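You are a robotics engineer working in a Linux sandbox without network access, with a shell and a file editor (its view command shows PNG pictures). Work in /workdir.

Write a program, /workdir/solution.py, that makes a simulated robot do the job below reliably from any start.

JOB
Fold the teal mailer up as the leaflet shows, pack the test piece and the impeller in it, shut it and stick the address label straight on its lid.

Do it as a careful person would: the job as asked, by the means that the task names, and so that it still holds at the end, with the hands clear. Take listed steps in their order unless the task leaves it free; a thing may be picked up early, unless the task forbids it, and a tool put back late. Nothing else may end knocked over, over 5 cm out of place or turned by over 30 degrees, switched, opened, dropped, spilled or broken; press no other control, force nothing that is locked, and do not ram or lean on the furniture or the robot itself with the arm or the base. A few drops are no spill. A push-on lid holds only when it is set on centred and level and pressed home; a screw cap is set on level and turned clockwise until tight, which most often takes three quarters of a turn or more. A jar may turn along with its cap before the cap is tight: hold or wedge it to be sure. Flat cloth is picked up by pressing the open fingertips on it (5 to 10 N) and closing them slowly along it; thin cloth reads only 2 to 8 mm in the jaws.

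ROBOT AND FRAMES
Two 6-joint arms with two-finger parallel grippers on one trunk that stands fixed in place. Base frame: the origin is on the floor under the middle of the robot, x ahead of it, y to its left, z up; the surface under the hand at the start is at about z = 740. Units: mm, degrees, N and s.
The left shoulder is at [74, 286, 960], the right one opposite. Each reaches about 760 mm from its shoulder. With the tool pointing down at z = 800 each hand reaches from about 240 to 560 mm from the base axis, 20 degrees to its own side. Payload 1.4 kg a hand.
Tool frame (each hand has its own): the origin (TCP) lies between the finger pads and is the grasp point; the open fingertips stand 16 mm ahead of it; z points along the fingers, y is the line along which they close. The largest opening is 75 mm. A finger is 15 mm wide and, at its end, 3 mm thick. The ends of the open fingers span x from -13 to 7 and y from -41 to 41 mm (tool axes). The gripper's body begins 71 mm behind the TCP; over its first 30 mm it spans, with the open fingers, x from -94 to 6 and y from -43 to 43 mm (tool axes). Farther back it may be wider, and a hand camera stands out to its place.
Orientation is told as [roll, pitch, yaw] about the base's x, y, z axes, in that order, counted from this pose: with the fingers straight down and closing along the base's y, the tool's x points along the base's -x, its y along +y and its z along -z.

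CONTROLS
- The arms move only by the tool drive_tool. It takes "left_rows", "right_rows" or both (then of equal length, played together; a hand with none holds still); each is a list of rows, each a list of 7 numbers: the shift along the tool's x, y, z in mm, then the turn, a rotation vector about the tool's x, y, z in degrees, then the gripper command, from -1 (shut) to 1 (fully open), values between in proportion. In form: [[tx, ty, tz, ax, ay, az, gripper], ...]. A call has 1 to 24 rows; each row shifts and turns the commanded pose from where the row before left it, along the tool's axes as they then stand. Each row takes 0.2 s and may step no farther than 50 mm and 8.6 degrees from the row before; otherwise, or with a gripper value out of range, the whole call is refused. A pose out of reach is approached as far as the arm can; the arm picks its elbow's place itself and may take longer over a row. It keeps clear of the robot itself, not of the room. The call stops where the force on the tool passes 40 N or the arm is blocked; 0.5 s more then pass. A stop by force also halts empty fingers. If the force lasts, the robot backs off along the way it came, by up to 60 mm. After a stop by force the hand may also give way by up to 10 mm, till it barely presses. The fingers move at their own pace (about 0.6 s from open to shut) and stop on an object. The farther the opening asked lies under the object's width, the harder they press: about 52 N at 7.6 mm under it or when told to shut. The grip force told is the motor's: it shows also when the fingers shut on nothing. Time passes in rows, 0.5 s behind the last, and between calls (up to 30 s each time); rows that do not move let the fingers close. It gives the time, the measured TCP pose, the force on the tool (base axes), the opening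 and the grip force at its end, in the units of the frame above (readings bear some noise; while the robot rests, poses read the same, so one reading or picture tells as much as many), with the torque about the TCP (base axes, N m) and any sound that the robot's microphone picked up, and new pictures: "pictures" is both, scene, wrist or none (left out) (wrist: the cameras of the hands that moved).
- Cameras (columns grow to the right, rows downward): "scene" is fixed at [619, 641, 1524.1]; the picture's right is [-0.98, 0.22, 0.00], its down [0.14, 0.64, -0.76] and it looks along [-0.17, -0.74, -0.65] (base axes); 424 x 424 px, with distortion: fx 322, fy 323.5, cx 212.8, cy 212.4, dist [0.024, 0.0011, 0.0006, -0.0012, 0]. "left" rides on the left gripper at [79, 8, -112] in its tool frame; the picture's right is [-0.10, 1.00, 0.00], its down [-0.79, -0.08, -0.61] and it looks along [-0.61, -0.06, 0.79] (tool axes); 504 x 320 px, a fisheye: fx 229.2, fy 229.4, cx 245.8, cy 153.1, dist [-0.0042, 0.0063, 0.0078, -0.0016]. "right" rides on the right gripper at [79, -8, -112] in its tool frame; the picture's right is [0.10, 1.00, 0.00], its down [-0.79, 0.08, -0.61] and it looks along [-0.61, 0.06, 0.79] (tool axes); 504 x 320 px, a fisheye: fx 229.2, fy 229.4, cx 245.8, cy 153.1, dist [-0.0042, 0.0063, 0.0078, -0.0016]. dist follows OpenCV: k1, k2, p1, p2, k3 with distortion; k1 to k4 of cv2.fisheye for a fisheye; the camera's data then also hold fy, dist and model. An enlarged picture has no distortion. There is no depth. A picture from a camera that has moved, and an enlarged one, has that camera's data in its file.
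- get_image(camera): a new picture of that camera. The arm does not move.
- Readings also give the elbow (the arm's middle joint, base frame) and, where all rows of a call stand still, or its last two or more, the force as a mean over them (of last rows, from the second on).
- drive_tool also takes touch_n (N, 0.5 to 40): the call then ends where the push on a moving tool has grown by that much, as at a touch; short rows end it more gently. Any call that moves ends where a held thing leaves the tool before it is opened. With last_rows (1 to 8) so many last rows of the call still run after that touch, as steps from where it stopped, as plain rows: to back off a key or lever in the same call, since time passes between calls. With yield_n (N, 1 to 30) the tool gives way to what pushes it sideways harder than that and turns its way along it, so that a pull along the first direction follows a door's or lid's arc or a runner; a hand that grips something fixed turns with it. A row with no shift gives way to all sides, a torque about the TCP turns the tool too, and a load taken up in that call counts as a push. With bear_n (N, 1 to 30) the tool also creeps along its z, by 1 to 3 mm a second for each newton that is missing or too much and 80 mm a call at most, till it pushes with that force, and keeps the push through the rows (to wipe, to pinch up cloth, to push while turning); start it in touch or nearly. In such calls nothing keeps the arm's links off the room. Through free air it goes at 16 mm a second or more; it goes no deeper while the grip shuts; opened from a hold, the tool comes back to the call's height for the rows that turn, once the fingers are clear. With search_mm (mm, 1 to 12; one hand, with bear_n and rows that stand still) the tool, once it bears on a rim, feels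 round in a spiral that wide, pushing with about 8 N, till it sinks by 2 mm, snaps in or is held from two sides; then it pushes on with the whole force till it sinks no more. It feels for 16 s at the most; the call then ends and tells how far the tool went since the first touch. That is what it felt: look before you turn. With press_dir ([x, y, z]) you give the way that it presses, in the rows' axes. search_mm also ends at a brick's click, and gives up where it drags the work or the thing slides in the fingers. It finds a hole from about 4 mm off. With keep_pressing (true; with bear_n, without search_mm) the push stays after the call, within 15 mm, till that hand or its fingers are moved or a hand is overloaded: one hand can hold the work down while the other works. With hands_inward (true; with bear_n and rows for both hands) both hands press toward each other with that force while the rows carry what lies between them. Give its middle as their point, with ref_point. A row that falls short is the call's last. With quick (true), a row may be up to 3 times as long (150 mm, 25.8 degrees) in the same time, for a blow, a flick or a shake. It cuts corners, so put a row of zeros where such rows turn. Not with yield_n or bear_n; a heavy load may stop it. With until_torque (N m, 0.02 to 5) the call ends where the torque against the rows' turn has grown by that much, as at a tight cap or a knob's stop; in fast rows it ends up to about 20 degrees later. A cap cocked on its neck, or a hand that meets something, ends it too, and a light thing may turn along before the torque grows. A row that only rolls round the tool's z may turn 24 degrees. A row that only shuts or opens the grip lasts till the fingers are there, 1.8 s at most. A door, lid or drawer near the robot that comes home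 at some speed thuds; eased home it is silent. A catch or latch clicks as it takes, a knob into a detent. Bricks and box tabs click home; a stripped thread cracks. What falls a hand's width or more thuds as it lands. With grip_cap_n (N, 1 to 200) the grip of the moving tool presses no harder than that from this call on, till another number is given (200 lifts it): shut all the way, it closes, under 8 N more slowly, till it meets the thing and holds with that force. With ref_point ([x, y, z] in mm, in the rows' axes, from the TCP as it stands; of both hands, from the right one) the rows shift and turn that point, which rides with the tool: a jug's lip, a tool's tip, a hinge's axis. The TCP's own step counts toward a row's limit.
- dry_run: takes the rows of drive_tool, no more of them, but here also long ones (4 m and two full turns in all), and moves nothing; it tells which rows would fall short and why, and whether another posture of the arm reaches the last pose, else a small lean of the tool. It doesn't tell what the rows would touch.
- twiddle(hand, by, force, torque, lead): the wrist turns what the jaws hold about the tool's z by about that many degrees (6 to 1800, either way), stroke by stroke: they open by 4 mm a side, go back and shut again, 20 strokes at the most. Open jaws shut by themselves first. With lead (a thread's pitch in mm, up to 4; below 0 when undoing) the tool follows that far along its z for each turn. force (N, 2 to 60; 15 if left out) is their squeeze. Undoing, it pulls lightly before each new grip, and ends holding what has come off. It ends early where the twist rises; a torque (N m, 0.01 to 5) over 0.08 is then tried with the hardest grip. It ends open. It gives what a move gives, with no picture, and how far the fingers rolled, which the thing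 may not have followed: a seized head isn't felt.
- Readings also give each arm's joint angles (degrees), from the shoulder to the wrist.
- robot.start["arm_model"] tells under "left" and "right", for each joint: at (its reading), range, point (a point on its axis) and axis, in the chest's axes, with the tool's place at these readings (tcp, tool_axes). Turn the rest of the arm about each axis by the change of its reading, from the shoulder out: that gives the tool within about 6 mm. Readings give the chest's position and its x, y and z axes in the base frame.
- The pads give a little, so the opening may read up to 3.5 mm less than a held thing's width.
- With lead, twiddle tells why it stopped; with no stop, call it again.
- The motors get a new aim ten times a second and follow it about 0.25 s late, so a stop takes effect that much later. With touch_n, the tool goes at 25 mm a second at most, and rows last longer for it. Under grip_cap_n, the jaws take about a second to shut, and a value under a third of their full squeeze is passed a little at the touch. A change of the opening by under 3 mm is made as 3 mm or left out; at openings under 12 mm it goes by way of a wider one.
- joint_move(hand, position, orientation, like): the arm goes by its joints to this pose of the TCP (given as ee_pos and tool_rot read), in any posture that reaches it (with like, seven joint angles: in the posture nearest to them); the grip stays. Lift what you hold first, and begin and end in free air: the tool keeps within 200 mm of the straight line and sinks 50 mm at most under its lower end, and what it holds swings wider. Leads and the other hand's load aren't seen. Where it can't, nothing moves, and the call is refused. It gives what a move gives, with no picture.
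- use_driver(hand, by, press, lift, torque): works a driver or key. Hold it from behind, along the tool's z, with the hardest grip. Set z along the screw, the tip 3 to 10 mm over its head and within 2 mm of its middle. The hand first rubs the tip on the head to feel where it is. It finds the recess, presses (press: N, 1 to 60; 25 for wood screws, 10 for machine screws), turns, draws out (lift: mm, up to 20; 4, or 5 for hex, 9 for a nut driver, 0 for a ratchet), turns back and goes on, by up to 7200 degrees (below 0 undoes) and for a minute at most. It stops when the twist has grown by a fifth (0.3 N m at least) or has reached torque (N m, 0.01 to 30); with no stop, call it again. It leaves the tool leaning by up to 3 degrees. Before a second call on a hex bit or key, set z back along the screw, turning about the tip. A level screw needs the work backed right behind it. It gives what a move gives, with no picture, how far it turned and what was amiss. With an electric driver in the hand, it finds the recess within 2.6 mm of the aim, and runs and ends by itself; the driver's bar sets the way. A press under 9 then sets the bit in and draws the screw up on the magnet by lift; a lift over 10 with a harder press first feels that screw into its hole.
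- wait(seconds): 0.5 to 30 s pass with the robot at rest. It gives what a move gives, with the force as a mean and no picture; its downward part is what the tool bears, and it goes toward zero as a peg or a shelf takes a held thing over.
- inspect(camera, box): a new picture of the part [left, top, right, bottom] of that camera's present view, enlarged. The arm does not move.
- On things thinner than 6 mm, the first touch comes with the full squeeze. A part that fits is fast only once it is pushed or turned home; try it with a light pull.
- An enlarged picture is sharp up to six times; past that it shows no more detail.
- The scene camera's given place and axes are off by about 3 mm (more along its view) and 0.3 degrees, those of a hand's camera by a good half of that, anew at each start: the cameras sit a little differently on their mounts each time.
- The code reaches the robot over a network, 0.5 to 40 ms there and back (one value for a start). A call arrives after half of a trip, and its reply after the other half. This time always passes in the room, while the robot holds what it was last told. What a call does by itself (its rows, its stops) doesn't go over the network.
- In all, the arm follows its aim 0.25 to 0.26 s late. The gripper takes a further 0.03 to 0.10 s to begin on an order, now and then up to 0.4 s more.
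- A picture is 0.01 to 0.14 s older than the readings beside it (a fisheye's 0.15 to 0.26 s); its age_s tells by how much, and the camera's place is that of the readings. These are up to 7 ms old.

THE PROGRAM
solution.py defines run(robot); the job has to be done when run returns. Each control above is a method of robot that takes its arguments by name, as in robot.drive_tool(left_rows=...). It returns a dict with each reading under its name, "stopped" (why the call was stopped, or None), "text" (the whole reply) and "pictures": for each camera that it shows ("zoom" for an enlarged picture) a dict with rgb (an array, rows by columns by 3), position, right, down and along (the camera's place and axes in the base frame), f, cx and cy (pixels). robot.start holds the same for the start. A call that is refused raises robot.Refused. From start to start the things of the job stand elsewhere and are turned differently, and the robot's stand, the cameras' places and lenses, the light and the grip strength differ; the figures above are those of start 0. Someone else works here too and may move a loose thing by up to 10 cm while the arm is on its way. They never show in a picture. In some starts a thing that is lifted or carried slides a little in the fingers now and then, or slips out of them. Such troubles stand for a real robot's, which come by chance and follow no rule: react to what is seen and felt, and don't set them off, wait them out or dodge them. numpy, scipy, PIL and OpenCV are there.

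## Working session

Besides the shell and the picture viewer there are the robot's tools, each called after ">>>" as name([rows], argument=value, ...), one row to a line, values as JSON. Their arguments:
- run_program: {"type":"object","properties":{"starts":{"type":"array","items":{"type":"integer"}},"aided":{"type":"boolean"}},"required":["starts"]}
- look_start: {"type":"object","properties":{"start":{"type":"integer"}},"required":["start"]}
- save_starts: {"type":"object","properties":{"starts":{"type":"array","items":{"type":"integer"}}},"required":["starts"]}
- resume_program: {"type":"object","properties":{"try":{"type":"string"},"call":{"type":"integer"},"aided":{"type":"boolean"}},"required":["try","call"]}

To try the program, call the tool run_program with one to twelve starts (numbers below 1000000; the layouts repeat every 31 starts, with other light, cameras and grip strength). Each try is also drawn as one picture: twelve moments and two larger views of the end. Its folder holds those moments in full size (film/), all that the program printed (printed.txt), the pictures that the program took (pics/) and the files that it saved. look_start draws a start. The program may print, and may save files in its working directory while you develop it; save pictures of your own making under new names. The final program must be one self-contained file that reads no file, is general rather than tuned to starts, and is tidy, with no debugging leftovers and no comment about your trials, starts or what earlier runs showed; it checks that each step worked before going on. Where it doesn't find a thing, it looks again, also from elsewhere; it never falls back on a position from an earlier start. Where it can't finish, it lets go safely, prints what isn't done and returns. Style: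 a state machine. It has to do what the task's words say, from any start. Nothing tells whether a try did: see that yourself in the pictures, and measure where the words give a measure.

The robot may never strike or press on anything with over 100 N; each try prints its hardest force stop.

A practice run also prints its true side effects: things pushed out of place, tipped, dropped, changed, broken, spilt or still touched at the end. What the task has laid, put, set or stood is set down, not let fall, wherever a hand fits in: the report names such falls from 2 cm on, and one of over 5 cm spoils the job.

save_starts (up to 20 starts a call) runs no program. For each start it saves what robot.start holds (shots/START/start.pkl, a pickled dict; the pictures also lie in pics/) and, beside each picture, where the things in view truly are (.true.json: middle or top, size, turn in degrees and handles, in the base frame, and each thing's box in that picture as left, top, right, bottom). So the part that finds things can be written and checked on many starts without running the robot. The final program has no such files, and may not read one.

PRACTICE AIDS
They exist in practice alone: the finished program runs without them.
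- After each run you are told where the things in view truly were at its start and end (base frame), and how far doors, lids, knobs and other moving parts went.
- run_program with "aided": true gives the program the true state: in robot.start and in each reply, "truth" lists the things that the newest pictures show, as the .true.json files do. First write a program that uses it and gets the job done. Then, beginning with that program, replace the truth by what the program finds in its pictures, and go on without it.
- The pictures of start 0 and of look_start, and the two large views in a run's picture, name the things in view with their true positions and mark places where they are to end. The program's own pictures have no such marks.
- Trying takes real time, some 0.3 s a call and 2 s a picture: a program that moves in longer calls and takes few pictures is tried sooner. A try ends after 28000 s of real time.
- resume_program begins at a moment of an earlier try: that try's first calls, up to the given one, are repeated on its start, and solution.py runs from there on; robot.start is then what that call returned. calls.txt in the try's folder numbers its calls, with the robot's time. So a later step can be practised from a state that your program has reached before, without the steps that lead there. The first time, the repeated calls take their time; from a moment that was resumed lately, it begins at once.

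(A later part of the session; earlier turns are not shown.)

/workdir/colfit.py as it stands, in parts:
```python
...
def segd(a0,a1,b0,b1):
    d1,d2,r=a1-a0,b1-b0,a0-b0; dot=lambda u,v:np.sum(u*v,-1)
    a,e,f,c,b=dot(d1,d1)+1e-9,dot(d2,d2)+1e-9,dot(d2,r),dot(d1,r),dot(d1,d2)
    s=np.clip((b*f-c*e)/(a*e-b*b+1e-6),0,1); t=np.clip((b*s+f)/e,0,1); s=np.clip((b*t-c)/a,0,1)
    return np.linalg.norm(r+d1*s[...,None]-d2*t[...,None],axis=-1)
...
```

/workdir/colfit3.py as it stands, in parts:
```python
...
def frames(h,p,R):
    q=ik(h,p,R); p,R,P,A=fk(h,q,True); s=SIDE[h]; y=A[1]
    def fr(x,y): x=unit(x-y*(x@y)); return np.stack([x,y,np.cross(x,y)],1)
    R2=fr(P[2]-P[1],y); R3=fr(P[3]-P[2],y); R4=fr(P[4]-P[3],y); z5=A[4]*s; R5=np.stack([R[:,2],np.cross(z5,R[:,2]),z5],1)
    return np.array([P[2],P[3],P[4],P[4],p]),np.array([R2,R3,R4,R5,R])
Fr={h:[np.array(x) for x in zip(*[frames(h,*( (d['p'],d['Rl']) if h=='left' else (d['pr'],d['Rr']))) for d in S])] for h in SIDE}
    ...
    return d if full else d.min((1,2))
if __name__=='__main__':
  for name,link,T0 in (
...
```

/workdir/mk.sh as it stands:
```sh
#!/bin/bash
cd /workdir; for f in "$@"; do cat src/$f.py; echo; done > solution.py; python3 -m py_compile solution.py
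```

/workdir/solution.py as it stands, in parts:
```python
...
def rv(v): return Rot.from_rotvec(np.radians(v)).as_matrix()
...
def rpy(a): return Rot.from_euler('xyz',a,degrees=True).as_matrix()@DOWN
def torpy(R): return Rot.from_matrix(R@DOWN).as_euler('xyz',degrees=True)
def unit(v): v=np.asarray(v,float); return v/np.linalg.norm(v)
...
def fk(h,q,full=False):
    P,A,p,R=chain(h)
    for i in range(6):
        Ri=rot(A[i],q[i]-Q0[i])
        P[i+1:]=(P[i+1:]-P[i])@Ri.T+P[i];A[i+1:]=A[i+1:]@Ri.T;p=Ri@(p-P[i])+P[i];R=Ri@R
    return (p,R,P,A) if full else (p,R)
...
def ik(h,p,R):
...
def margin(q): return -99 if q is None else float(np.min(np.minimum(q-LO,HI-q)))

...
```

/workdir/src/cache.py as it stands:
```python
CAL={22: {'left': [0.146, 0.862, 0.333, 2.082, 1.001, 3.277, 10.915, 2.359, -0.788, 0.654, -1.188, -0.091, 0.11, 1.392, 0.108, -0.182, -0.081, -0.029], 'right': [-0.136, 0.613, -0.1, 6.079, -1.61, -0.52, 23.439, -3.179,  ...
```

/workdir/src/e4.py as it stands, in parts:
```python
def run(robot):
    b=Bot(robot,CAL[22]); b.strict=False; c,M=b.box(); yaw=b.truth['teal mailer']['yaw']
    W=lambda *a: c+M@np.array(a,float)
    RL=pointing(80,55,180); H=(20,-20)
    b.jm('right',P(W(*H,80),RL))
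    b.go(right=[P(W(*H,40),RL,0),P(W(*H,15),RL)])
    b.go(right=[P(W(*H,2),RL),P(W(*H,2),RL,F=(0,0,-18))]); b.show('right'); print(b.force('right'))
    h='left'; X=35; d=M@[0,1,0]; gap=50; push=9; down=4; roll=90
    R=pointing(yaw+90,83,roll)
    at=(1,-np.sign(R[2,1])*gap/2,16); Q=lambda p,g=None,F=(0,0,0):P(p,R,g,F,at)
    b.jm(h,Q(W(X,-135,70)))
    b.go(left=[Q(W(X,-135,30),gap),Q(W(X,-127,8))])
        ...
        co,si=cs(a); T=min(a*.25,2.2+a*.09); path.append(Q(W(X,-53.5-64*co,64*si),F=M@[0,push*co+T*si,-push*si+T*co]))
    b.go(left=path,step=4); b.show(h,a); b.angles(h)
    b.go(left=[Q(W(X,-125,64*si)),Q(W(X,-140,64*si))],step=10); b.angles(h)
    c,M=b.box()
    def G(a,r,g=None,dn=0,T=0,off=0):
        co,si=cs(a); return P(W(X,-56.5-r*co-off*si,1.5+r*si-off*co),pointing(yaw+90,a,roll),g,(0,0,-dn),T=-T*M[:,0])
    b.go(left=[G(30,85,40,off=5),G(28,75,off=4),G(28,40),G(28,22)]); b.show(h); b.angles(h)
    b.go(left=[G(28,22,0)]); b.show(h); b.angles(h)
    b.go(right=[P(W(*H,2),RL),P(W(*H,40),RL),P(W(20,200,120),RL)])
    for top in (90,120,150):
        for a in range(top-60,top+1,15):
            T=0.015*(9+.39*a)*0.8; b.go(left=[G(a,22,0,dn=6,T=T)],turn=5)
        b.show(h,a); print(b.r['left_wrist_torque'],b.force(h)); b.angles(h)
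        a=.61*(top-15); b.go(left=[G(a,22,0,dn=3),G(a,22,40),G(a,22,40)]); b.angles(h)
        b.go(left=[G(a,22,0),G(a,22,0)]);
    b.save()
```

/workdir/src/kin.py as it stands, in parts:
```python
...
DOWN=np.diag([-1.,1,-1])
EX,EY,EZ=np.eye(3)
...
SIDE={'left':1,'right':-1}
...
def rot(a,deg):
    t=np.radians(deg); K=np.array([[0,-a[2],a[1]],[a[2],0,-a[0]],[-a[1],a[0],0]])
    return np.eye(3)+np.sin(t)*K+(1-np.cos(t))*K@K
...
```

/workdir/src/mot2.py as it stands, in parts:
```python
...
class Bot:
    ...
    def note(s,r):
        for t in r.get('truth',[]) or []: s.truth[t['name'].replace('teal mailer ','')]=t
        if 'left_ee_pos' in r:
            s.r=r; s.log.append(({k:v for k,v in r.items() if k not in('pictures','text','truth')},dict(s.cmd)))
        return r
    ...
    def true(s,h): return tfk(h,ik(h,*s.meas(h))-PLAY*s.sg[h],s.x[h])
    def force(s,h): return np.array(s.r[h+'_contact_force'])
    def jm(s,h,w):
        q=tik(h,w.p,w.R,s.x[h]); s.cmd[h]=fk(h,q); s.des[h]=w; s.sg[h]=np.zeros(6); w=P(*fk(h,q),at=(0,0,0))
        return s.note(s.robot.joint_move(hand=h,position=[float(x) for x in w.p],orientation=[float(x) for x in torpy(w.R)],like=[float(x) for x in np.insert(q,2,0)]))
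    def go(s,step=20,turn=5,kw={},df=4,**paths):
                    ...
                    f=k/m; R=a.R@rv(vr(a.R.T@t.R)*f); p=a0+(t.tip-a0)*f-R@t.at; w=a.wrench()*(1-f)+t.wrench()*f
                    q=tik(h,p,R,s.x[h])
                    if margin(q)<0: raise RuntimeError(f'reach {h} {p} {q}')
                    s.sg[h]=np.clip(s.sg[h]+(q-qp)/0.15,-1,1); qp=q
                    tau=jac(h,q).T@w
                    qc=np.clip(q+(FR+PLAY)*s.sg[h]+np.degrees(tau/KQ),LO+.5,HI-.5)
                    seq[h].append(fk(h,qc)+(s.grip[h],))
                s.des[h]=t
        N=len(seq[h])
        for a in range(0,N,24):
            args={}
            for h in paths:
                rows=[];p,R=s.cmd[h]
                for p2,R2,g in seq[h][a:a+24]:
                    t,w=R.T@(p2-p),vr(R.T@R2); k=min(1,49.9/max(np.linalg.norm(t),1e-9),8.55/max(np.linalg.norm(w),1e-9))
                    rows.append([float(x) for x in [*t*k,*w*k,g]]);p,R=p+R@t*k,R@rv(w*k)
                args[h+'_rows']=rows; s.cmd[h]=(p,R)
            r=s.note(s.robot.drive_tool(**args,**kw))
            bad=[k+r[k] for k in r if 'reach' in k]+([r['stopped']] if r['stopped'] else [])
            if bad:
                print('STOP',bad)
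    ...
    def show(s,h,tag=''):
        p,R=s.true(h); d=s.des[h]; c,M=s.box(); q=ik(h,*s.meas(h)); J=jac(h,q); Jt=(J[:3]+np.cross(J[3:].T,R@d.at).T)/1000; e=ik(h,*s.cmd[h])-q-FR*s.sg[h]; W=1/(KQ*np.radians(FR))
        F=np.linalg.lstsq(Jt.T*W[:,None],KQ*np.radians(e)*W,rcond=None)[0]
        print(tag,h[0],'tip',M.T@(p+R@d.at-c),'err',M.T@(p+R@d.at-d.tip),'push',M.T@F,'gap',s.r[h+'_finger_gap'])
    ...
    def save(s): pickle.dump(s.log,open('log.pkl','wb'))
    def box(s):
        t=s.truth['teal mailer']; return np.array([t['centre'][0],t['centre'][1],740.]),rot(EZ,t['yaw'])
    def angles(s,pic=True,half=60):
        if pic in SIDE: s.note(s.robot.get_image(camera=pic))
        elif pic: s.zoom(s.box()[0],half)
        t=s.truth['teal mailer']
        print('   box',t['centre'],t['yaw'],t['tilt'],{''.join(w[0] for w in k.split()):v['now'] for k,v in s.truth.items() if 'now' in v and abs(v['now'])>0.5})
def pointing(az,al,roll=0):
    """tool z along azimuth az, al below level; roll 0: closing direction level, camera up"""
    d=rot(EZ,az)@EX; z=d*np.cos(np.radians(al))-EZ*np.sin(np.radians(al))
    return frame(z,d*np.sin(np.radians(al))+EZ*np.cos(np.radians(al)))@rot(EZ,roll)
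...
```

```bash
cd /workdir && cat > colfit4.py <<'EOF'
exec(open('colfit3.py').read().replace("__name__=='__main__'","0"))
gap={h:np.array([d['gaps'][i] for d in S]) for i,h in enumerate(('left','right'))}
link=[1,1,2,2,3,4,4,4,4,4,4,4,4]
T0=np.array([[-190,0,12,-20,0,3,30],[0,-15,0,0,15,0,35],[-74,0,0,-10,0,55,35],[0,0,20,0,0,68,35],[0,0,0,35,0,0,35],[-44,0,-95,-44,0,-150,33],[-80,-30,-72,-80,30,-72,14],[-8,-30,-72,-8,30,-72,14],[20,0,-122,98,0,-122,6],
 [0,2,14,0,12,-55,6],[0,2,14,-85,12,-55,6]],float)
def caps(h,T,link):
    O,R=Fr[h]; T=np.vstack([T,T[-2:]*[1,-1,1,1,-1,1,1]]); out=[]
    for a in (0,3):
        v=np.tile(T[:,a:a+3],(len(O),1,1)); v[:,-4:-2,1]+=gap[h][:,None]/2; v[:,-2:,1]-=gap[h][:,None]/2; v[:,8,1]*=SIDE[h]
        out.append(O[:,link]+np.einsum('nkij,nkj->nki',R[:,link],v))
    return out
def dist(T,link,full=False):
    a0,a1=caps('left',T,link); b0,b1=caps('right',T,link); r=np.r_[T[:,6],T[-2:,6]]
    d=segd(a0[:,:,None],a1[:,:,None],b0[:,None],b1[:,None])-r[:,None]-r[None]
    return d if full else d.min((1,2))
x0=T0.ravel(); print(np.percentile(dist(T0,link),[1,5,25,50,75,95,99]))
x=x0
for w in (3,10):
    r=least_squares(lambda x:np.r_[dist(x.reshape(-1,7),link),(x-x0)/w],x,loss='soft_l1',f_scale=4,max_nfev=30); x=r.x
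    T=r.x.reshape(-1,7); print(np.percentile(dist(T,link),[0,1,5,25,50,75,95,99,100]))
print(T.round().astype(int).tolist())
f=dist(T,link,True); n=f.shape[1]; print(collections.Counter(tuple(sorted(divmod(int(i),n))) for i in f.reshape(len(f),-1).argmin(1)).most_common(30))
np.save('colT.npy',T)
Fr['left']=[np.array(x) for x in zip(*[frames('left',d['p'],d['Rl']) for d in B])]; gap['left']=np.array([d['gaps'][0] for d in B])
a0,a1=caps('left',T,link); r=np.r_[T[:,6],T[-2:,6]]
def boxd(p,lo,hi): q=np.maximum(lo-p,p-hi); return np.linalg.norm(np.maximum(q,0),axis=-1)+np.minimum(q.max(-1),0)
def bd(x): 
    pts=np.stack([a0+(a1-a0)*f for f in np.linspace(0,1,6)],-2)
    return (np.minimum(boxd(pts,np.array([-100,-440,x[1]]),np.array([x[0],440,x[2]])),boxd(pts,np.array([-100,-x[4],0]),np.array([x[3],x[4],x[1]]))).min(-1)-r).min(-1)
rr=least_squares(bd,[160,840,900,140,80],loss='soft_l1',f_scale=3); print(rr.x,np.sort(bd(rr.x)))
EOF
python3 colfit4.py
```

```text
[-37.2 -25.5 -10.3  -2.6   2.7   9.5  14.8]
[-12.7  -7.8  -5.5  -1.9  -0.2   1.9   5.8   8.5  12.2]
[-12.4  -7.8  -5.4  -1.8  -0.2   1.9   5.8   8.6  12.1]
[[-183, -31, 44, -25, 8, 5, 39], [7, -13, -1, 11, 10, -9, 39], [-62, 2, -7, -20, 1, 69, 33], [-2, 0, 35, 5, 1, 71, 31], [-6, 2, -8, 12, 0, -1, 32], [-42, -4, -147, -44, -9, -162, 27], [-111, -51, -99, -113, 40, -103, -16], [-6, -70, -73, 2, 36, -77, 0], [56, -3, -114, 97, 8, -120, 9], [8, 6, 21, 3, 14, -55, 2], [15, 28, 34, -97, 23, -55, 1]]
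[((2, 3), 62), ((1, 2), 38), ((3, 8), 33), ((1, 3), 27), ((3, 3), 26), ((3, 6), 20), ((2, 2), 16), ((3, 4), 13), ((0, 2), 11), ((4, 8), 10), ((10, 12), 10), ((11, 12), 9), ((3, 10), 9), ((3, 5), 8), ((9, 12), 7), ((5, 8), 7), ((1, 8), 6), ((2, 4), 6), ((12, 12), 6), ((9, 10), 5), ((3, 12), 5), ((5, 10), 5), ((10, 10), 5), ((3, 7), 5), ((9, 9), 4), ((4, 12), 4), ((2, 8), 4), ((7, 10), 4), ((0, 3), 4), ((7, 8), 3)]
[161.2 769.3 861.1 140.   80. ] [-16.2 -11.8 -10.4  -6.4  -6.1  -6.   -5.5  -4.7  -3.8  -3.7  -3.4  -2.8  -2.1  -2.   -1.9  -1.7  -1.6  -1.5  -1.3  -0.8  -0.6  -0.2  -0.1   0.    0.2   0.4   0.9   1.4   1.6   1.7   1.9   2.3   3.
   3.1   3.2   3.3   3.7   3.7   4.6   5.    5.6   5.9   7.9   8.7   8.9   9.6  24.9]
```

```bash
cd /workdir && cat > src/col.py <<'EOF'
CLINK=[1,1,2,2,3,4,4,4,4,4,4,4,4]
CAPS=np.array([[-183,-31,44,-25,8,5,39],[7,-13,-1,11,10,-9,39],[-62,2,-7,-20,1,69,33],[-2,0,35,5,1,71,31],[-6,2,-8,12,0,-1,32],[-42,-4,-100,-44,-9,-162,27],[-92,-36,-80,-92,36,-80,5],[-6,-45,-73,2,36,-77,3],[56,-3,-114,97,8,-120,9],[5,3,18,3,14,-55,3],[0,3,16,-97,23,-55,3],[5,-3,18,3,-14,-55,3],[0,-3,16,-97,-23,-55,3]],float)
def capsules(h,q,gap):
    p,R,P,A=fk(h,q,True); y=A[1]; z5=A[4]*SIDE[h]
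    fr=lambda x:np.stack([unit(x),y,np.cross(unit(x),y)],1)
    O=np.array([P[2],P[3],P[4],P[4],p])[CLINK]; M=np.array([fr(P[2]-P[1]),fr(P[3]-P[2]),fr(P[4]-P[3]),np.stack([R[:,2],np.cross(z5,R[:,2]),z5],1),R])[CLINK]
    out=[]
    for a in (0,3):
        v=CAPS[:,a:a+3].copy(); v[-4:-2,1]+=gap/2; v[-2:,1]-=gap/2; v[8,1]*=SIDE[h]; out.append(O+np.einsum('kij,kj->ki',M,v))
    return out
def segd(a0,a1,b0,b1):
    d1,d2,r=a1-a0,b1-b0,a0-b0; dot=lambda u,v:np.sum(u*v,-1)
    a,e,f,c,b=dot(d1,d1)+1e-9,dot(d2,d2)+1e-9,dot(d2,r),dot(d1,r),dot(d1,d2)
    s=np.clip((b*f-c*e)/(a*e-b*b+1e-6),0,1); t=np.clip((b*s+f)/e,0,1); s=np.clip((b*t-c)/a,0,1)
    return np.linalg.norm(r+d1*s[...,None]-d2*t[...,None],axis=-1)
def clearance(ql,qr,gl=0,gr=0):
    (a0,a1),(b0,b1)=capsules('left',ql,gl),capsules('right',qr,gr); r=CAPS[:,6]
    return float((segd(a0[:,None],a1[:,None],b0[None],b1[None])-r[:,None]-r[None]).min())
def body_clear(h,q,gap=0):
    a0,a1=capsules(h,q,gap); p=a0[:,None]+(a1-a0)[:,None]*np.linspace(0,1,6)[:,None]
    e=np.maximum([-100,-440,770]-p,p-[162,440,880]); return float(((np.linalg.norm(np.maximum(e,0),axis=-1)+np.minimum(e.max(-1),0)).min(1)-CAPS[:,6]).min())
EOF
python3 - <<'EOF'
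s=open('/workdir/src/mot2.py').read()
s=s.replace("""        N=len(seq[h])
""","""        N=len(seq[h])
        Q={k:[ik(k,*x[:2]) for x in seq[k]] if k in seq else [ik(k,*s.cmd[k])]*N for k in SIDE}; G=[(s.grip[k]+1)*37.5 for k in SIDE]
        cl=min(clearance(a,c,*G) for a,c in zip(Q['left'],Q['right'])); bd=min(body_clear(k,a) for k in seq for a in Q[k]); mg=min(margin(a) for k in seq for a in Q[k])
        if cl<10 or bd<10 or mg<2: print('  ! arm %.0f body %.0f joint %.0f'%(cl,bd,mg),{k:s.des[k].tip for k in seq})
""")
open('/workdir/src/mot2.py','w').write(s)
EOF
cat > fake.py <<'EOF'
import sys,pickle,json,glob
src=open('solution.py').read(); g={}; exec(src,g); globals().update(g)
class Fake:
    Refused=RuntimeError
    def __init__(s,n):
        s.start=pickle.load(open(f'shots/{n}/start.pkl','rb')); s.start['truth']=sum([json.load(open(f))['things'] for f in glob.glob(f'shots/{n}/pics/*.true.json')],[])
        s.r={k:v for k,v in s.start.items() if k not in('truth',)}; s.r['stopped']=None
    def joint_move(s,hand,position,orientation,like=None): s.r=dict(s.r); s.r[hand+'_ee_pos']=position; s.r[hand+'_tool_rot']=orientation; return s.r
    def drive_tool(s,**k):
        s.r=dict(s.r)
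        for h in SIDE:
            p,R=np.array(s.r[h+'_ee_pos']),rpy(s.r[h+'_tool_rot'])
            for w in k.get(h+'_rows',[]): p,R=p+R@w[:3],R@rv(w[3:6])
            s.r[h+'_ee_pos'],s.r[h+'_tool_rot']=p,torpy(R)
        return s.r
    def get_image(s,**k): return s.r
    wait=get_image
g['Bot'].show=lambda s,h,tag='':None; g['Bot'].angles=lambda *a,**k:None; g['Bot'].save=lambda s:None
g['run'](Fake(int(sys.argv[1])))
EOF
sed -i 's/RL=pointing(80,55,180)/RL=pointing(75,40,0)/' src/e4.py; ./mk.sh kin col mot2 cache e4; python3 fake.py 22
```

```text
Traceback (most recent call last):
  File "/workdir/fake.py", line 19, in <module>
    g['run'](Fake(int(sys.argv[1])))
    ~~~~~~~~^^^^^^^^^^^^^^^^^^^^^^^^
  File "<string>", line 175, in run
  File "<string>", line 119, in go
RuntimeError: reach right [409.7  -4.5 809.5] [ 27.7  35.  134.4 -34.8  56.5 146.1]
```

```bash
cd /workdir && sed -i 's/RL=pointing(75,40,0)/RL=pointing(75,40,90)/' src/e4.py; ./mk.sh kin col mot2 cache e4; python3 fake.py 22;  sed -i 's/RL=pointing(75,40,90)/RL=pointing(75,40,-90)/' src/e4.py; ./mk.sh kin col mot2 cache e4; python3 fake.py 22
```

```text
[-0.5 -0.1 -0.2]
[-0.5 -0.1 -0.2]
[-0.01, -0.02, -0.02] [ 0.5 -0.6 -0.5]Traceback (most recent call last):
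  File "/workdir/fake.py", line 19, in <module>
    g['run'](Fake(int(sys.argv[1])))
    ~~~~~~~~^^^^^^^^^^^^^^^^^^^^^^^^
  File "<string>", line 193, in run
  File "<string>", line 119, in go
RuntimeError: reach right [408.9 -40.2 803.6] [  31.4   25.1  142.4  -34.9   58.8 -120.5]
Traceback (most recent call last):
  File "/workdir/fake.py", line 19, in <module>
    g['run'](Fake(int(sys.argv[1])))
    ~~~~~~~~^^^^^^^^^^^^^^^^^^^^^^^^
  File "<string>", line 196, in run
  File "<string>", line 119, in go
RuntimeError: reach left [399.   27.7 775.5] [ 42.8  81.3  22.4  92.  106.6  42.4]
```

```bash
cd /workdir && python3 - <<'EOF'
s=open('src/e4.py').read()
s=s.replace("pointing(yaw+90,a,roll),g,(0,0,-dn)","pointing(yaw+90,a,roll)@rot(EY,BETA),g,(0,0,-dn)").replace("def run(robot):","BETA=30\ndef run(robot):")
s=s.replace("P(W(20,200,120),RL)","P(W(20,120,120),RL),P(W(20,300,150),DOWN)")
open('src/e4.py','w').write(s)
EOF
for B in -40 -25 25 40; do echo B $B; sed -i "s/^BETA=.*/BETA=$B/" src/e4.py; ./mk.sh kin col mot2 cache e4; python3 fake.py 22 2>&1 | grep -E '!|Error'; done
```

```text
B -40
RuntimeError: reach left [388.5 124.  779.2] [  9.4  49.  153.  -89.1  54.7  53.7]
B -25
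RuntimeError: reach left [392.1  16.8 765.8] None
B 25
RuntimeError: reach left [405.7  46.8 777.4] [28.8 86.8 15.5 96.  73.  21.7]
B 40
RuntimeError: reach left [407.2 126.4 789.6] [ 11.   76.6  47.4  88.4  42.9 -25.1]
```

```bash
cd /workdir && python3 - <<'EOF'
s=open('src/e4.py').read()
i=s.index("    for top in (90"); 
s=s[:i]+"""    cur=28
    for top in (60,85,100):
        b.go(left=[G(a,22,0,dn=5,T=.3) for a in np.arange(cur+5,top+1,5)])
        b.show(h,top); print(b.r['left_wrist_torque'],b.force(h)); b.angles(h)
        cur=top-25; b.go(left=[G(cur,22,0,dn=3),G(cur,22,60),G(cur,22,60),G(cur,35,60)]); b.angles(h)
        b.go(left=[G(cur,22,60),G(cur,22,0),G(cur,22,0)]);
    b.save()
"""
open('src/e4.py','w').write(s)
EOF
sed -i "s/^BETA=.*/BETA=0/" src/e4.py; ./mk.sh kin col mot2 cache e4; python3 fake.py 22 2>&1 | grep -E '!|Error'
```

```text
(no output)
```

>>> run_program(starts=[22], aided=true)

```text
start 22: the program ran to its end; ended at 46 s after 31 calls; force stops 0; side effects: sp box front is still touched; picture: runs/023_start22/film.png
truly, at the start (base frame, mm): teal mailer middle [433.0, -12.0, 741.0], turned -180.0 degrees; test piece middle [264.0, 212.0, 749.0], turned 80.0 degrees; teal mailer inside top [433.0, -16.0, 743.0], turned -180.0 degrees; impeller middle [492.0, 318.0, 749.0], turned -51.0 degrees; address label middle [363.0, -390.0, 815.0], turned -90.0 degrees; teal mailer right lid wing middle [328.0, -187.0, 741.0], turned to 0.0 degrees (shut 90.0, open 0.0); teal mailer lid middle [433.0, -187.0, 741.0], turned to -0.0 degrees (shut 90.0, open 0.0); teal mailer right back ear middle [318.0, -99.0, 741.0], turned to 0.0 degrees (shut 90.0, open 0.0); teal mailer back wall middle [433.0, -100.0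, 741.0], turned to -0.0 degrees (shut 90.0, open 0.0); teal mailer tuck flap middle [433.0, -269.0, 741.0], turned to -0.0 degrees (shut 90.0, open 0.0); teal mailer right outer wall middle [308.0, -12.0, 741.0], turned to -0.0 degrees (shut 90.0, open 0.0); teal mailer left lid wing middle [538.0, -187.0, 741.0], turned to 0.0 degrees (shut 90.0, open 0.0); teal mailer right front ear middle [318.0, 74.0, 741.0], turned to -0.0 degrees (shut 90.0, open 0.0); label feeder middle [401.0, -390.0, 777.0], turned -90.0 degrees; teal mailer right wall top middle [273.0, -12.0, 741.0], turned to 0.0 degrees (shut 90.0, open 0.0); teal mailer right inner wall middle [239.0, -12.0, 741.0], turned to 0.0 degrees (shut 90.0, open 0.0)
truly, at the end (base frame, mm): teal mailer middle [437.0, -29.0, 742.0], turned -179.0 degrees; test piece middle [264.0, 212.0, 749.0], turned 80.0 degrees; teal mailer inside top [437.0, -33.0, 744.0], turned -179.0 degrees; impeller middle [492.0, 318.0, 749.0], turned -51.0 degrees; address label middle [363.0, -390.0, 815.0], turned -90.0 degrees; teal mailer front wall middle [436.0, 38.0, 772.0], turned to 70.9 degrees (shut 90.0, open 0.0); teal mailer right front ear middle [321.0, 36.0, 770.0], turned to 0.0 degrees (shut 90.0, open 0.0); teal mailer right outer wall middle [312.0, -30.0, 742.0], turned to 0.5 degrees (shut 90.0, open 0.0); teal mailer left front ear middle [551.0, 39.0, 772.0], turned to 0.0 degrees (shut 90.0, open 0.0); label feeder middle [401.0, -390.0, 777.0], turned -90.0 degrees; teal mailer right wall top middle [277.0, -31.0, 742.0], turned to -0.1 degrees (shut 90.0, open 0.0); teal mailer tuck flap middle [439.0, -286.0, 742.0], turned to -0.0 degrees (shut 90.0, open 0.0); teal mailer back wall middle [437.0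, -117.0, 742.0], turned to 0.1 degrees (shut 90.0, open 0.0); teal mailer left outer wall middle [561.0, -28.0, 744.0], turned to 0.2 degrees (shut 90.0, open 0.0); teal mailer right inner wall middle [242.0, -31.0, 742.0], turned to -0.0 degrees (shut 90.0, open 0.0); teal mailer right back ear middle [322.0, -117.0, 742.0], turned to 0.8 degrees (shut 90.0, open 0.0)
truly, parts that move: teal mailer right lid wing turns from 90 (shut) to 0 (open) degrees: 0 at the start, 0 to 0 on the way, 0 at the end; teal mailer lid turns from 90 (shut) to 0 (open) degrees: -0 at the start, -0 to -0 on the way, 0 at the end; teal mailer right back ear turns from 90 (shut) to 0 (open) degrees: 0 at the start, 0 to 0.8 on the way, 0.8 at the end; teal mailer back wall turns from 90 (shut) to 0 (open) degrees: -0 at the start, -0 to 0.1 on the way, 0.1 at the end; teal mailer tuck flap turns from 90 (shut) to 0 (open) degrees: -0 at the start, -0 to -0 on the way, -0 at the end; teal mailer right outer wall turns from 90 (shut) to 0 (open) degrees: -0 at the start, -0 to 0.9 on the way, 0.5 at the end; teal mailer left lid wing turns from 90 (shut) to 0 (open) degrees: 0 at the start, 0 to 0 on the way, 0 at the end; teal mailer right front ear turns from 90 (shut) to 0 (open) degrees: -0 at the start, -0 to -0 on the way, 0 at the end
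 r tip [ 26.3 -18.6  -5.7] err [ 6.3  1.4 -7.7] push [  0.2   1.6 -16. ] gap 0.0
[-2.4 -1.3 17.6]
 l tip [  34.8 -115.6   -0.2] err [-0.2  3.4 -0.2] push [-0.   8.3 -3.5] gap 50.8
40 l tip [  34.3 -102.    39. ] err [-0.7  0.6 -2.1] push [ 0.1 10.5 -0.6] gap 50.8
   box [433.0, -12.0, 741.0] -180.0 0 {'fw': 37.2}
   box [433.0, -12.0, 741.0] -180.0 0 {'fw': 12.8}
 l tip [ 27.3 -85.9  19.5] err [-7.7 -9.9  7.6] push [-0.3  8.  -3.9] gap 39.8
   box [433.0, -12.0, 741.0] -180.0 0 {'fw': 12.9}
 l tip [ 33.7 -79.9  12.3] err [-1.3 -3.9  0.5] push [-0.1  3.3 -1.7] gap 2.2
   box [433.0, -12.0, 741.0] -180.0 0 {'fw': 26.3}
60 l tip [ 33.5 -72.7  21. ] err [-1.5 -1.5  0.8] push [-0.   0.8 -7.5] gap 2.0
[-0.45, -0.33, 0.03] [-1.6  2.1  3.4]
   box [433.0, -15.0, 741.0] 180.0 0 {'fw': 56.7}
   box [432.0, -15.0, 741.0] -180.0 0 {'fw': 25.5}
85 l tip [ 34.9 -61.6  26.5] err [2.  2.4 3. ] push [-0.1 -1.  -8.4] gap 2.0
[-0.38, 0.39, -0.1] [-4.5  4.1  8. ]
   box [432.0, -17.0, 742.0] -179.0 0 {'fw': 82.8}
   box [432.0, -18.0, 742.0] -179.0 0 {'fw': 39.9}
100 l tip [ 33.9 -55.1  33.4] err [-0.7 12.9 10.3] push [-0.3 -2.7 -9.8] gap 2.2
[-0.32, 0.55, 0.07] [-3.8  4.5  8.3]
   box [435.0, -26.0, 743.0] -178.0 1 {'rbe': 0.8, 'row': 0.9, 'fw': 95.8}
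   box [434.0, -28.0, 742.0] -179.0 0 {'rbe': 0.8, 'row': 0.7, 'fw': 46.9}
```

```bash
cd /workdir && python3 - <<'EOF'
s=open('src/e4.py').read()
i=s.index("    cur=28"); 
s=s[:i]+"""    cur=28
    for top,mode in ((90,0),(90,1),(90,2),(90,3)):
        if mode==3:
            b.go(left=[G(a,22,0,dn=8,T=-.1) for a in (45,35,25)]); b.angles(h); cur=30
        else:
            b.go(left=[G(a,22,0,dn=7,T=.3) for a in np.arange(cur+5,top+1,5)]); b.angles(h)
            if mode==1: b.note(robot.wait(seconds=30)); b.angles(h)
            if mode==2:
                for k in range(3): b.go(left=[G(a,22,0,dn=7,T=.3) for a in (75,60,45,60,75,90)])
                b.angles(h)
            cur=55
        b.go(left=[G(cur,22,0,dn=3),G(cur,22,60),G(cur,22,60),G(cur,35,60)]); print('released',mode); b.angles(h)
        if mode==1: b.note(robot.wait(seconds=20)); b.angles(h)
        b.go(left=[G(cur,22,60),G(cur,22,0),G(cur,22,0)]);
    b.save()
"""
open('src/e4.py','w').write(s)
EOF
./mk.sh kin col mot2 cache e4; python3 fake.py 22 2>&1 | grep -E '!|Error'
```

```text
(no output)
```

>>> run_program(starts=[22], aided=true)

```text
start 22: the program ran to its end; ended at 119 s after 44 calls; force stops 0; side effects: sp box front is still touched; picture: runs/024_start22/film.png
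truly, at the start (base frame, mm): teal mailer middle [433.0, -12.0, 741.0], turned -180.0 degrees; test piece middle [264.0, 212.0, 749.0], turned 80.0 degrees; teal mailer inside top [433.0, -16.0, 743.0], turned -180.0 degrees; impeller middle [492.0, 318.0, 749.0], turned -51.0 degrees; address label middle [363.0, -390.0, 815.0], turned -90.0 degrees; teal mailer right lid wing middle [328.0, -187.0, 741.0], turned to 0.0 degrees (shut 90.0, open 0.0); teal mailer lid middle [433.0, -187.0, 741.0], turned to -0.0 degrees (shut 90.0, open 0.0); teal mailer right back ear middle [318.0, -99.0, 741.0], turned to 0.0 degrees (shut 90.0, open 0.0); teal mailer back wall middle [433.0, -100.0, 741.0], turned to -0.0 degrees (shut 90.0, open 0.0); teal mailer tuck flap middle [433.0, -269.0, 741.0], turned to -0.0 degrees (shut 90.0, open 0.0); teal mailer right outer wall middle [308.0, -12.0, 741.0], turned to -0.0 degrees (shut 90.0, open 0.0); teal mailer left lid wing middle [538.0, -187.0, 741.0], turned to 0.0 degrees (shut 90.0, open 0.0); teal mailer right front ear middle [318.0, 74.0, 741.0], turned to -0.0 degrees (shut 90.0, open 0.0); label feeder middle [401.0, -390.0, 777.0], turned -90.0 degrees; teal mailer right wall top middle [273.0, -12.0, 741.0], turned to 0.0 degrees (shut 90.0, open 0.0); teal mailer right inner wall middle [239.0, -12.0, 741.0], turned to 0.0 degrees (shut 90.0, open 0.0)
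truly, at the end (base frame, mm): teal mailer middle [432.0, -15.0, 742.0], turned -180.0 degrees; test piece middle [264.0, 212.0, 749.0], turned 80.0 degrees; teal mailer inside top [432.0, -19.0, 744.0], turned -180.0 degrees; impeller middle [492.0, 318.0, 749.0], turned -51.0 degrees; address label middle [363.0, -390.0, 815.0], turned -90.0 degrees; teal mailer front wall middle [431.0, 68.0, 757.0], turned to 30.3 degrees (shut 90.0, open 0.0); teal mailer right front ear middle [316.0, 66.0, 756.0], turned to 0.0 degrees (shut 90.0, open 0.0); teal mailer right outer wall middle [307.0, -16.0, 743.0], turned to 0.2 degrees (shut 90.0, open 0.0); teal mailer left front ear middle [546.0, 68.0, 756.0], turned to 0.0 degrees (shut 90.0, open 0.0); label feeder middle [401.0, -390.0, 777.0], turned -90.0 degrees; teal mailer right wall top middle [272.0, -17.0, 743.0], turned to -0.0 degrees (shut 90.0, open 0.0); teal mailer tuck flap middle [434.0, -273.0, 742.0], turned to -0.0 degrees (shut 90.0, open 0.0); teal mailer left outer wall middle [557.0, -15.0, 743.0], turned to 0.1 degrees (shut 90.0, open 0.0); teal mailer back wall middle [433.0, -104.0, 743.0], turned to -1.3 degrees (shut 90.0, open 0.0); teal mailer right inner wall middle [238.0, -17.0, 743.0], turned to -0.0 degrees (shut 90.0, open 0.0); teal mailer right back ear middle [318.0, -103.0, 743.0], turned to 0.2 degrees (shut 90.0, open 0.0)
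truly, parts that move: teal mailer right lid wing turns from 90 (shut) to 0 (open) degrees: 0 at the start, 0 to 0 on the way, 0 at the end; teal mailer lid turns from 90 (shut) to 0 (open) degrees: -0 at the start, -0 to -0 on the way, 0 at the end; teal mailer right back ear turns from 90 (shut) to 0 (open) degrees: 0 at the start, 0 to 0.2 on the way, 0.2 at the end; teal mailer back wall turns from 90 (shut) to 0 (open) degrees: -0 at the start, -1.3 to 0.1 on the way, -1.3 at the end; teal mailer tuck flap turns from 90 (shut) to 0 (open) degrees: -0 at the start, -0 to -0 on the way, -0 at the end; teal mailer right outer wall turns from 90 (shut) to 0 (open) degrees: -0 at the start, -0 to 0.4 on the way, 0.2 at the end; teal mailer left lid wing turns from 90 (shut) to 0 (open) degrees: 0 at the start, 0 to 0 on the way, 0 at the end; teal mailer right front ear turns from 90 (shut) to 0 (open) degrees: -0 at the start, -0 to -0 on the way, 0 at the end
 r tip [ 26.1 -17.1  -6. ] err [ 6.1  2.9 -8. ] push [ -0.1   0.4 -16.5] gap 0.0
[-3.3 -1.8 21.8]
 l tip [  34.4 -115.4   -0.2] err [-0.6  3.6 -0.2] push [ 0.   8.3 -3.1] gap 50.8
40 l tip [  34.5 -100.5   40.4] err [-0.5  2.  -0.7] push [-0.  10.3 -1.1] gap 50.8
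   box [433.0, -12.0, 741.0] -180.0 0 {'fw': 39.4}
   box [433.0, -12.0, 741.0] -180.0 0 {'fw': 14.6}
 l tip [ 27.9 -84.6  19.6] err [-7.1 -8.7  7.8] push [-0.1  7.  -3.5] gap 39.8
   box [433.0, -12.0, 741.0] -180.0 0 {'fw': 14.6}
 l tip [ 34.7 -79.2  12. ] err [-0.3 -3.3  0.2] push [-0.2  2.8 -1.4] gap 2.2
   box [433.0, -12.0, 741.0] -180.0 0 {'fw': 26.5}
   box [433.0, -13.0, 741.0] -180.0 0 {'fw': 86.9}
released 0
   box [433.0, -13.0, 742.0] -180.0 0 {'fw': 42.1}
   box [433.0, -15.0, 741.0] -180.0 0 {'fw': 88.7}
   box [433.0, -15.0, 741.0] -180.0 0 {'fw': 89.1}
released 1
   box [433.0, -14.0, 742.0] -180.0 0 {'fw': 51.4}
   box [433.0, -14.0, 742.0] -180.0 0 {'fw': 51.4}
   box [433.0, -14.0, 741.0] -180.0 0 {'fw': 89.1}
   box [434.0, -9.0, 741.0] -179.0 0 {'fw': 89.5}
released 2
   box [434.0, -10.0, 742.0] -179.0 0 {'fw': 51.6}
   box [431.0, -12.0, 745.0] -180.0 4 {'fw': 28.2}
released 3
   box [432.0, -13.0, 742.0] -180.0 0 {'fw': 40.8}
```

```bash
cd /workdir && python3 - <<'EOF'
s=open('src/e4.py').read()
i=s.index("    cur=28"); 
s=s[:i]+"""    cur=28
    for top,hold in ((90,0),(90,4),(90,10),(90,30),(90,90),(100,0)):
        b.go(left=[G(a,22,0,dn=7,T=.3) for a in np.arange(cur+5,top+1,5)]); t0=b.r['time_s']
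        while hold>0: b.note(robot.wait(seconds=min(30,hold))); hold-=30
        b.angles(h); cur=55; print('held',b.r['time_s']-t0)
        b.go(left=[G(cur,22,0,dn=3),G(cur,22,60),G(cur,22,60),G(cur,35,60)]); b.angles(h)
        b.go(left=[G(cur,22,60),G(cur,22,0),G(cur,22,0)]);
    b.save()
"""
open('src/e4.py','w').write(s)
EOF
./mk.sh kin col mot2 cache e4; python3 fake.py 22 2>&1 | grep -E '!|Error'
```

```text
(no output)
```

>>> run_program(starts=[22], aided=true)

```text
start 22: the program ran to its end; ended at 208 s after 52 calls; force stops 0; side effects: sp box front is still touched; picture: runs/025_start22/film.png
truly, at the start (base frame, mm): teal mailer middle [433.0, -12.0, 741.0], turned -180.0 degrees; test piece middle [264.0, 212.0, 749.0], turned 80.0 degrees; teal mailer inside top [433.0, -16.0, 743.0], turned -180.0 degrees; impeller middle [492.0, 318.0, 749.0], turned -51.0 degrees; address label middle [363.0, -390.0, 815.0], turned -90.0 degrees; teal mailer right lid wing middle [328.0, -187.0, 741.0], turned to 0.0 degrees (shut 90.0, open 0.0); teal mailer lid middle [433.0, -187.0, 741.0], turned to -0.0 degrees (shut 90.0, open 0.0); teal mailer right back ear middle [318.0, -99.0, 741.0], turned to 0.0 degrees (shut 90.0, open 0.0); teal mailer back wall middle [433.0, -100.0, 741.0], turned to -0.0 degrees (shut 90.0, open 0.0); teal mailer tuck flap middle [433.0, -269.0, 741.0], turned to -0.0 degrees (shut 90.0, open 0.0); teal mailer right outer wall middle [308.0, -12.0, 741.0], turned to -0.0 degrees (shut 90.0, open 0.0); teal mailer left lid wing middle [538.0, -187.0, 741.0], turned to 0.0 degrees (shut 90.0, open 0.0); teal mailer right front ear middle [318.0, 74.0, 741.0], turned to -0.0 degrees (shut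 90.0, open 0.0); label feeder middle [401.0, -390.0, 777.0], turned -90.0 degrees; teal mailer right wall top middle [273.0, -12.0, 741.0], turned to 0.0 degrees (shut 90.0, open 0.0); teal mailer right inner wall middle [239.0, -12.0, 741.0], turned to 0.0 degrees (shut 90.0, open 0.0)
truly, at the end (base frame, mm): teal mailer middle [433.0, -13.0, 742.0], turned -179.0 degrees; test piece middle [264.0, 212.0, 749.0], turned 80.0 degrees; teal mailer inside top [433.0, -17.0, 743.0], turned -179.0 degrees; impeller middle [492.0, 318.0, 749.0], turned -51.0 degrees; address label middle [363.0, -390.0, 815.0], turned -90.0 degrees; teal mailer front wall middle [432.0, 62.0, 768.0], turned to 54.3 degrees (shut 90.0, open 0.0); teal mailer right front ear middle [318.0, 60.0, 767.0], turned to 0.0 degrees (shut 90.0, open 0.0); teal mailer right outer wall middle [308.0, -14.0, 742.0], turned to 0.1 degrees (shut 90.0, open 0.0); teal mailer left front ear middle [547.0, 62.0, 767.0], turned to 0.0 degrees (shut 90.0, open 0.0); label feeder middle [401.0, -390.0, 777.0], turned -90.0 degrees; teal mailer right wall top middle [273.0, -14.0, 742.0], turned to -0.0 degrees (shut 90.0, open 0.0); teal mailer tuck flap middle [435.0, -270.0, 742.0], turned to 0.0 degrees (shut 90.0, open 0.0); teal mailer back wall middle [434.0, -101.0, 742.0], turned to 0.2 degrees (shut 90.0, open 0.0); teal mailer left outer wall middle [558.0, -12.0, 742.0], turned to 0.1 degrees (shut 90.0, open 0.0); teal mailer right inner wall middle [239.0, -15.0, 742.0], turned to -0.0 degrees (shut 90.0, open 0.0); teal mailer right back ear middle [319.0, -101.0, 742.0], turned to 0.2 degrees (shut 90.0, open 0.0)
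truly, parts that move: teal mailer right lid wing turns from 90 (shut) to 0 (open) degrees: 0 at the start, 0 to 0 on the way, 0 at the end; teal mailer lid turns from 90 (shut) to 0 (open) degrees: -0 at the start, -0 to -0 on the way, -0 at the end; teal mailer right back ear turns from 90 (shut) to 0 (open) degrees: 0 at the start, 0 to 0.2 on the way, 0.2 at the end; teal mailer back wall turns from 90 (shut) to 0 (open) degrees: -0 at the start, -0 to 0.2 on the way, 0.2 at the end; teal mailer tuck flap turns from 90 (shut) to 0 (open) degrees: -0 at the start, -0 to -0 on the way, 0 at the end; teal mailer right outer wall turns from 90 (shut) to 0 (open) degrees: -0 at the start, -0 to 0.3 on the way, 0.1 at the end; teal mailer left lid wing turns from 90 (shut) to 0 (open) degrees: 0 at the start, 0 to 0 on the way, 0 at the end; teal mailer right front ear turns from 90 (shut) to 0 (open) degrees: -0 at the start, -0 to -0 on the way, 0 at the end
 r tip [ 25.2 -18.   -5.8] err [ 5.2  2.  -7.8] push [  0.    0.8 -16.7] gap 0.0
[-0.9 -0.8 18.7]
 l tip [  35.5 -115.5   -0.1] err [ 0.5  3.5 -0.1] push [-0.2  8.4 -3.8] gap 50.8
40 l tip [  35.4 -101.6   39.2] err [ 0.4  0.9 -2. ] push [-0.  10.3 -0.5] gap 50.8
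   box [433.0, -12.0, 741.0] -180.0 0 {'fw': 37.6}
   box [433.0, -12.0, 741.0] -180.0 0 {'fw': 13.1}
 l tip [ 27.8 -84.1  19.6] err [-7.2 -8.2  7.8] push [-0.4  7.  -3.2] gap 39.8
   box [433.0, -12.0, 741.0] -180.0 0 {'fw': 13.8}
 l tip [ 31.  -79.   12.2] err [-4.  -3.   0.4] push [ 0.8  1.9 -1.3] gap 2.2
   box [433.0, -12.0, 741.0] -180.0 0 {'fw': 27.0}
   box [432.0, -14.0, 741.0] 179.0 0 {'fw': 86.9}
held 0.0
   box [432.0, -13.0, 742.0] -180.0 0 {'fw': 42.6}
   box [433.0, -15.0, 741.0] -179.0 0 {'fw': 88.3}
held 4.600000000000001
   box [433.0, -14.0, 742.0] -180.0 0 {'fw': 49.6}
   box [433.0, -13.0, 741.0] -179.0 0 {'fw': 89.2}
held 10.599999999999994
   box [433.0, -12.0, 742.0] -179.0 0 {'fw': 51.4}
   box [433.0, -11.0, 741.0] -179.0 0 {'fw': 89.7}
held 30.599999999999994
   box [433.0, -10.0, 742.0] -180.0 0 {'fw': 51.8}
   box [433.0, -11.0, 741.0] -179.0 0 {'fw': 90.1}
held 91.6
   box [433.0, -10.0, 742.0] -179.0 0 {'fw': 52.0}
   box [434.0, -10.0, 741.0] -179.0 0 {'fw': 99.6}
held 0.0
   box [433.0, -10.0, 742.0] -179.0 0 {'fw': 54.0}
```

```bash
cd /workdir && cat src/e3.py; cat cal3.py; cat > src/e7.py <<'EOF'
def run(robot):
    n=22 if abs(robot.start['left_ee_pos'][0]-250.8)<3 else 25
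    b=Bot(robot,CAL[n]); b.strict=False; c,M=b.box(); yaw=b.truth['teal mailer']['yaw']
    W=lambda *a: c+M@np.array(a,float); h='left'; out=[]
    T=W(30 if n==22 else 20,-170,0); az=yaw+90
    b.go(right=[P((330,-300,980),DOWN)],step=40,turn=8)
    def shot(tag):
        r=b.note(robot.get_image(camera=h)); out.append(dict(tag=tag,cam=r['pictures'][h],r={k:v for k,v in r.items() if k not in('pictures','truth')},cmd=b.cmd[h],sg=b.sg[h].copy(),box=b.box(),F=b.des[h].F))
    for i,R in enumerate((pointing(az,88,180) if n==25 else pointing(az+20,88,180),pointing(az,45,90),pointing(az+45,60,180))):
        if i==0: b.jm(h,P(T+[0,0,80],R))
        b.go(left=[P(T+[0,0,30],R,0),P(T+[0,0,6],R)]); shot('free')
        for F in ((0,0,-8),(0,0,-20),(8,0,-15),(-8,0,-15),(0,8,-15),(0,-8,-15)):
            b.go(left=[P(T,R,F=F)],df=6); shot('load')
        b.go(left=[P(T,R),P(T+[0,0,30],R)],df=6); shot('free')
    pickle.dump((n,out),open('flex.pkl','wb'))
EOF
./mk.sh kin col mot2 cache e7; for n in 22 25; do python3 fake.py $n 2>&1 | grep -E '!|Error'; done
```

```text
def run(robot):
    b=Bot(robot); c,M=b.box(); b.strict=False
    rng=np.random.default_rng(1); out=[]
    park={h:P([300,520*SIDE[h],1000],rot(EZ,30*SIDE[h])@DOWN) for h in SIDE}
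    for h in SIDE: b.jm(h,park[h])
    mid=c+M@[0,70,0]
    out.append(('scene',b.zoom(mid,95)))
    for h in SIDE:
        n=0
        while n<24:
            R=pointing(-SIDE[h]*rng.uniform(-20,110),rng.uniform(35,100),rng.uniform(-180,180))
            p=mid+[rng.uniform(-120,60),rng.uniform(-100,100),rng.uniform(60,150)]
            w=P(p,R); q=ik(h,w.p,R)
            if margin(q)<10 or q[2]<25 or q[2]>135: continue
            look=R@[-.4,0,.9]
            if look[2]>-.55: continue
            w0=P(p+rng.uniform(-15,15,3)+[0,0,15],rv(rng.uniform(-4,4,3))@R)
            if margin(ik(h,w0.p,w0.R))<3: continue
            try: b.jm(h,w0)
            except robot.Refused as e: continue
            r=b.go(**{h:[w]}); q0=ik(h,w0.p,w0.R)
            r2=robot.wait(seconds=.5); b.note(r2)
            pic=robot.get_image(camera=h)['pictures'][h]
            out.append((h,pic,b.meas(h),q-q0,q)); n+=1
        b.jm(h,P(b.meas(h)[0]+[0,0,80],b.meas(h)[1])) if margin(ik(h,P(b.meas(h)[0]+[0,0,80],b.meas(h)[1]).p,b.meas(h)[1]))>0 else 0
        b.jm(h,park[h])
    pickle.dump((out,b.truth),open('cal.pkl','wb'))
exec(open('src/kin.py').read())
import pickle
from scipy.optimize import least_squares
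np.set_printoptions(precision=2,suppress=True,linewidth=220)
res=pickle.load(open('cal1.pkl','rb'))
SIG=np.array([.5,.7,.7,3,2,2, 15,5,5,.6,1,.4, 1.5,1.5,2,.15,.15,.15]); PLAY=np.array([.15,.05,0,.03,.05,.03])
def model(h,q,x):
    p,R=fk(h,q+x[:6]); b=np.array([60,300*SIDE[h],900.]); Rb=rv(x[9:12]); p=Rb@(p-b)+b+x[6:9]; R=Rb@R
    return p+R@x[12:15],R@rv(x[15:18])
C={}
for (s,h),D in res.items():
    D=[d for d in D if d[4]>80 and d[5]<.2]
    def f(v):
        r=[]
        for d in D:
            p,R=model(h,d[0]-PLAY*np.sign(d[3]),v); r+=[*(p-d[1]),*(vr(R@d[2].T)*4)]
        return np.r_[r,v/SIG*.6]
    v=least_squares(f,np.zeros(18),max_nfev=15).x; r=f(v)[:-18].reshape(-1,6)
    print(s,h[0],np.sqrt((r[:,:3]**2).sum(1).mean()).round(2),v); C.setdefault(s,{})[h]=v.round(3).tolist()
open('src/cache.py','w').write('CAL=%r\n'%C)
  ! arm 259 body -10 joint 11 {'left': array([306.6,  99.1, 746. ])}
  ! arm 402 body -21 joint 12 {'left': array([306.6,  99.1, 740. ])}
  ! arm 399 body -35 joint 11 {'left': array([306.6,  99.1, 740. ])}
  ! arm 401 body -22 joint 13 {'left': array([306.6,  99.1, 740. ])}
  ! arm 397 body -55 joint 9 {'left': array([306.6,  99.1, 740. ])}
  ! arm 400 body -41 joint 10 {'left': array([306.6,  99.1, 740. ])}
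  ! arm 396 body -36 joint 11 {'left': array([306.6,  99.1, 740. ])}
  ! arm 394 body -24 joint 11 {'left': array([306.6,  99.1, 770. ])}
  ! arm 271 body -18 joint 14 {'left': array([306.6,  99.1, 746. ])}
  ! arm 281 body -34 joint 34 {'left': array([306.6,  99.1, 740. ])}
  ! arm 294 body -47 joint 32 {'left': array([306.6,  99.1, 740. ])}
  ! arm 283 body -35 joint 33 {'left': array([306.6,  99.1, 740. ])}
  ! arm 292 body -63 joint 31 {'left': array([306.6,  99.1, 740. ])}
  ! arm 313 body -57 joint 31 {'left': array([306.6,  99.1, 740. ])}
  ! arm 273 body -46 joint 32 {'left': array([306.6,  99.1, 740. ])}
  ! arm 271 body -28 joint 35 {'left': array([306.6,  99.1, 770. ])}
```

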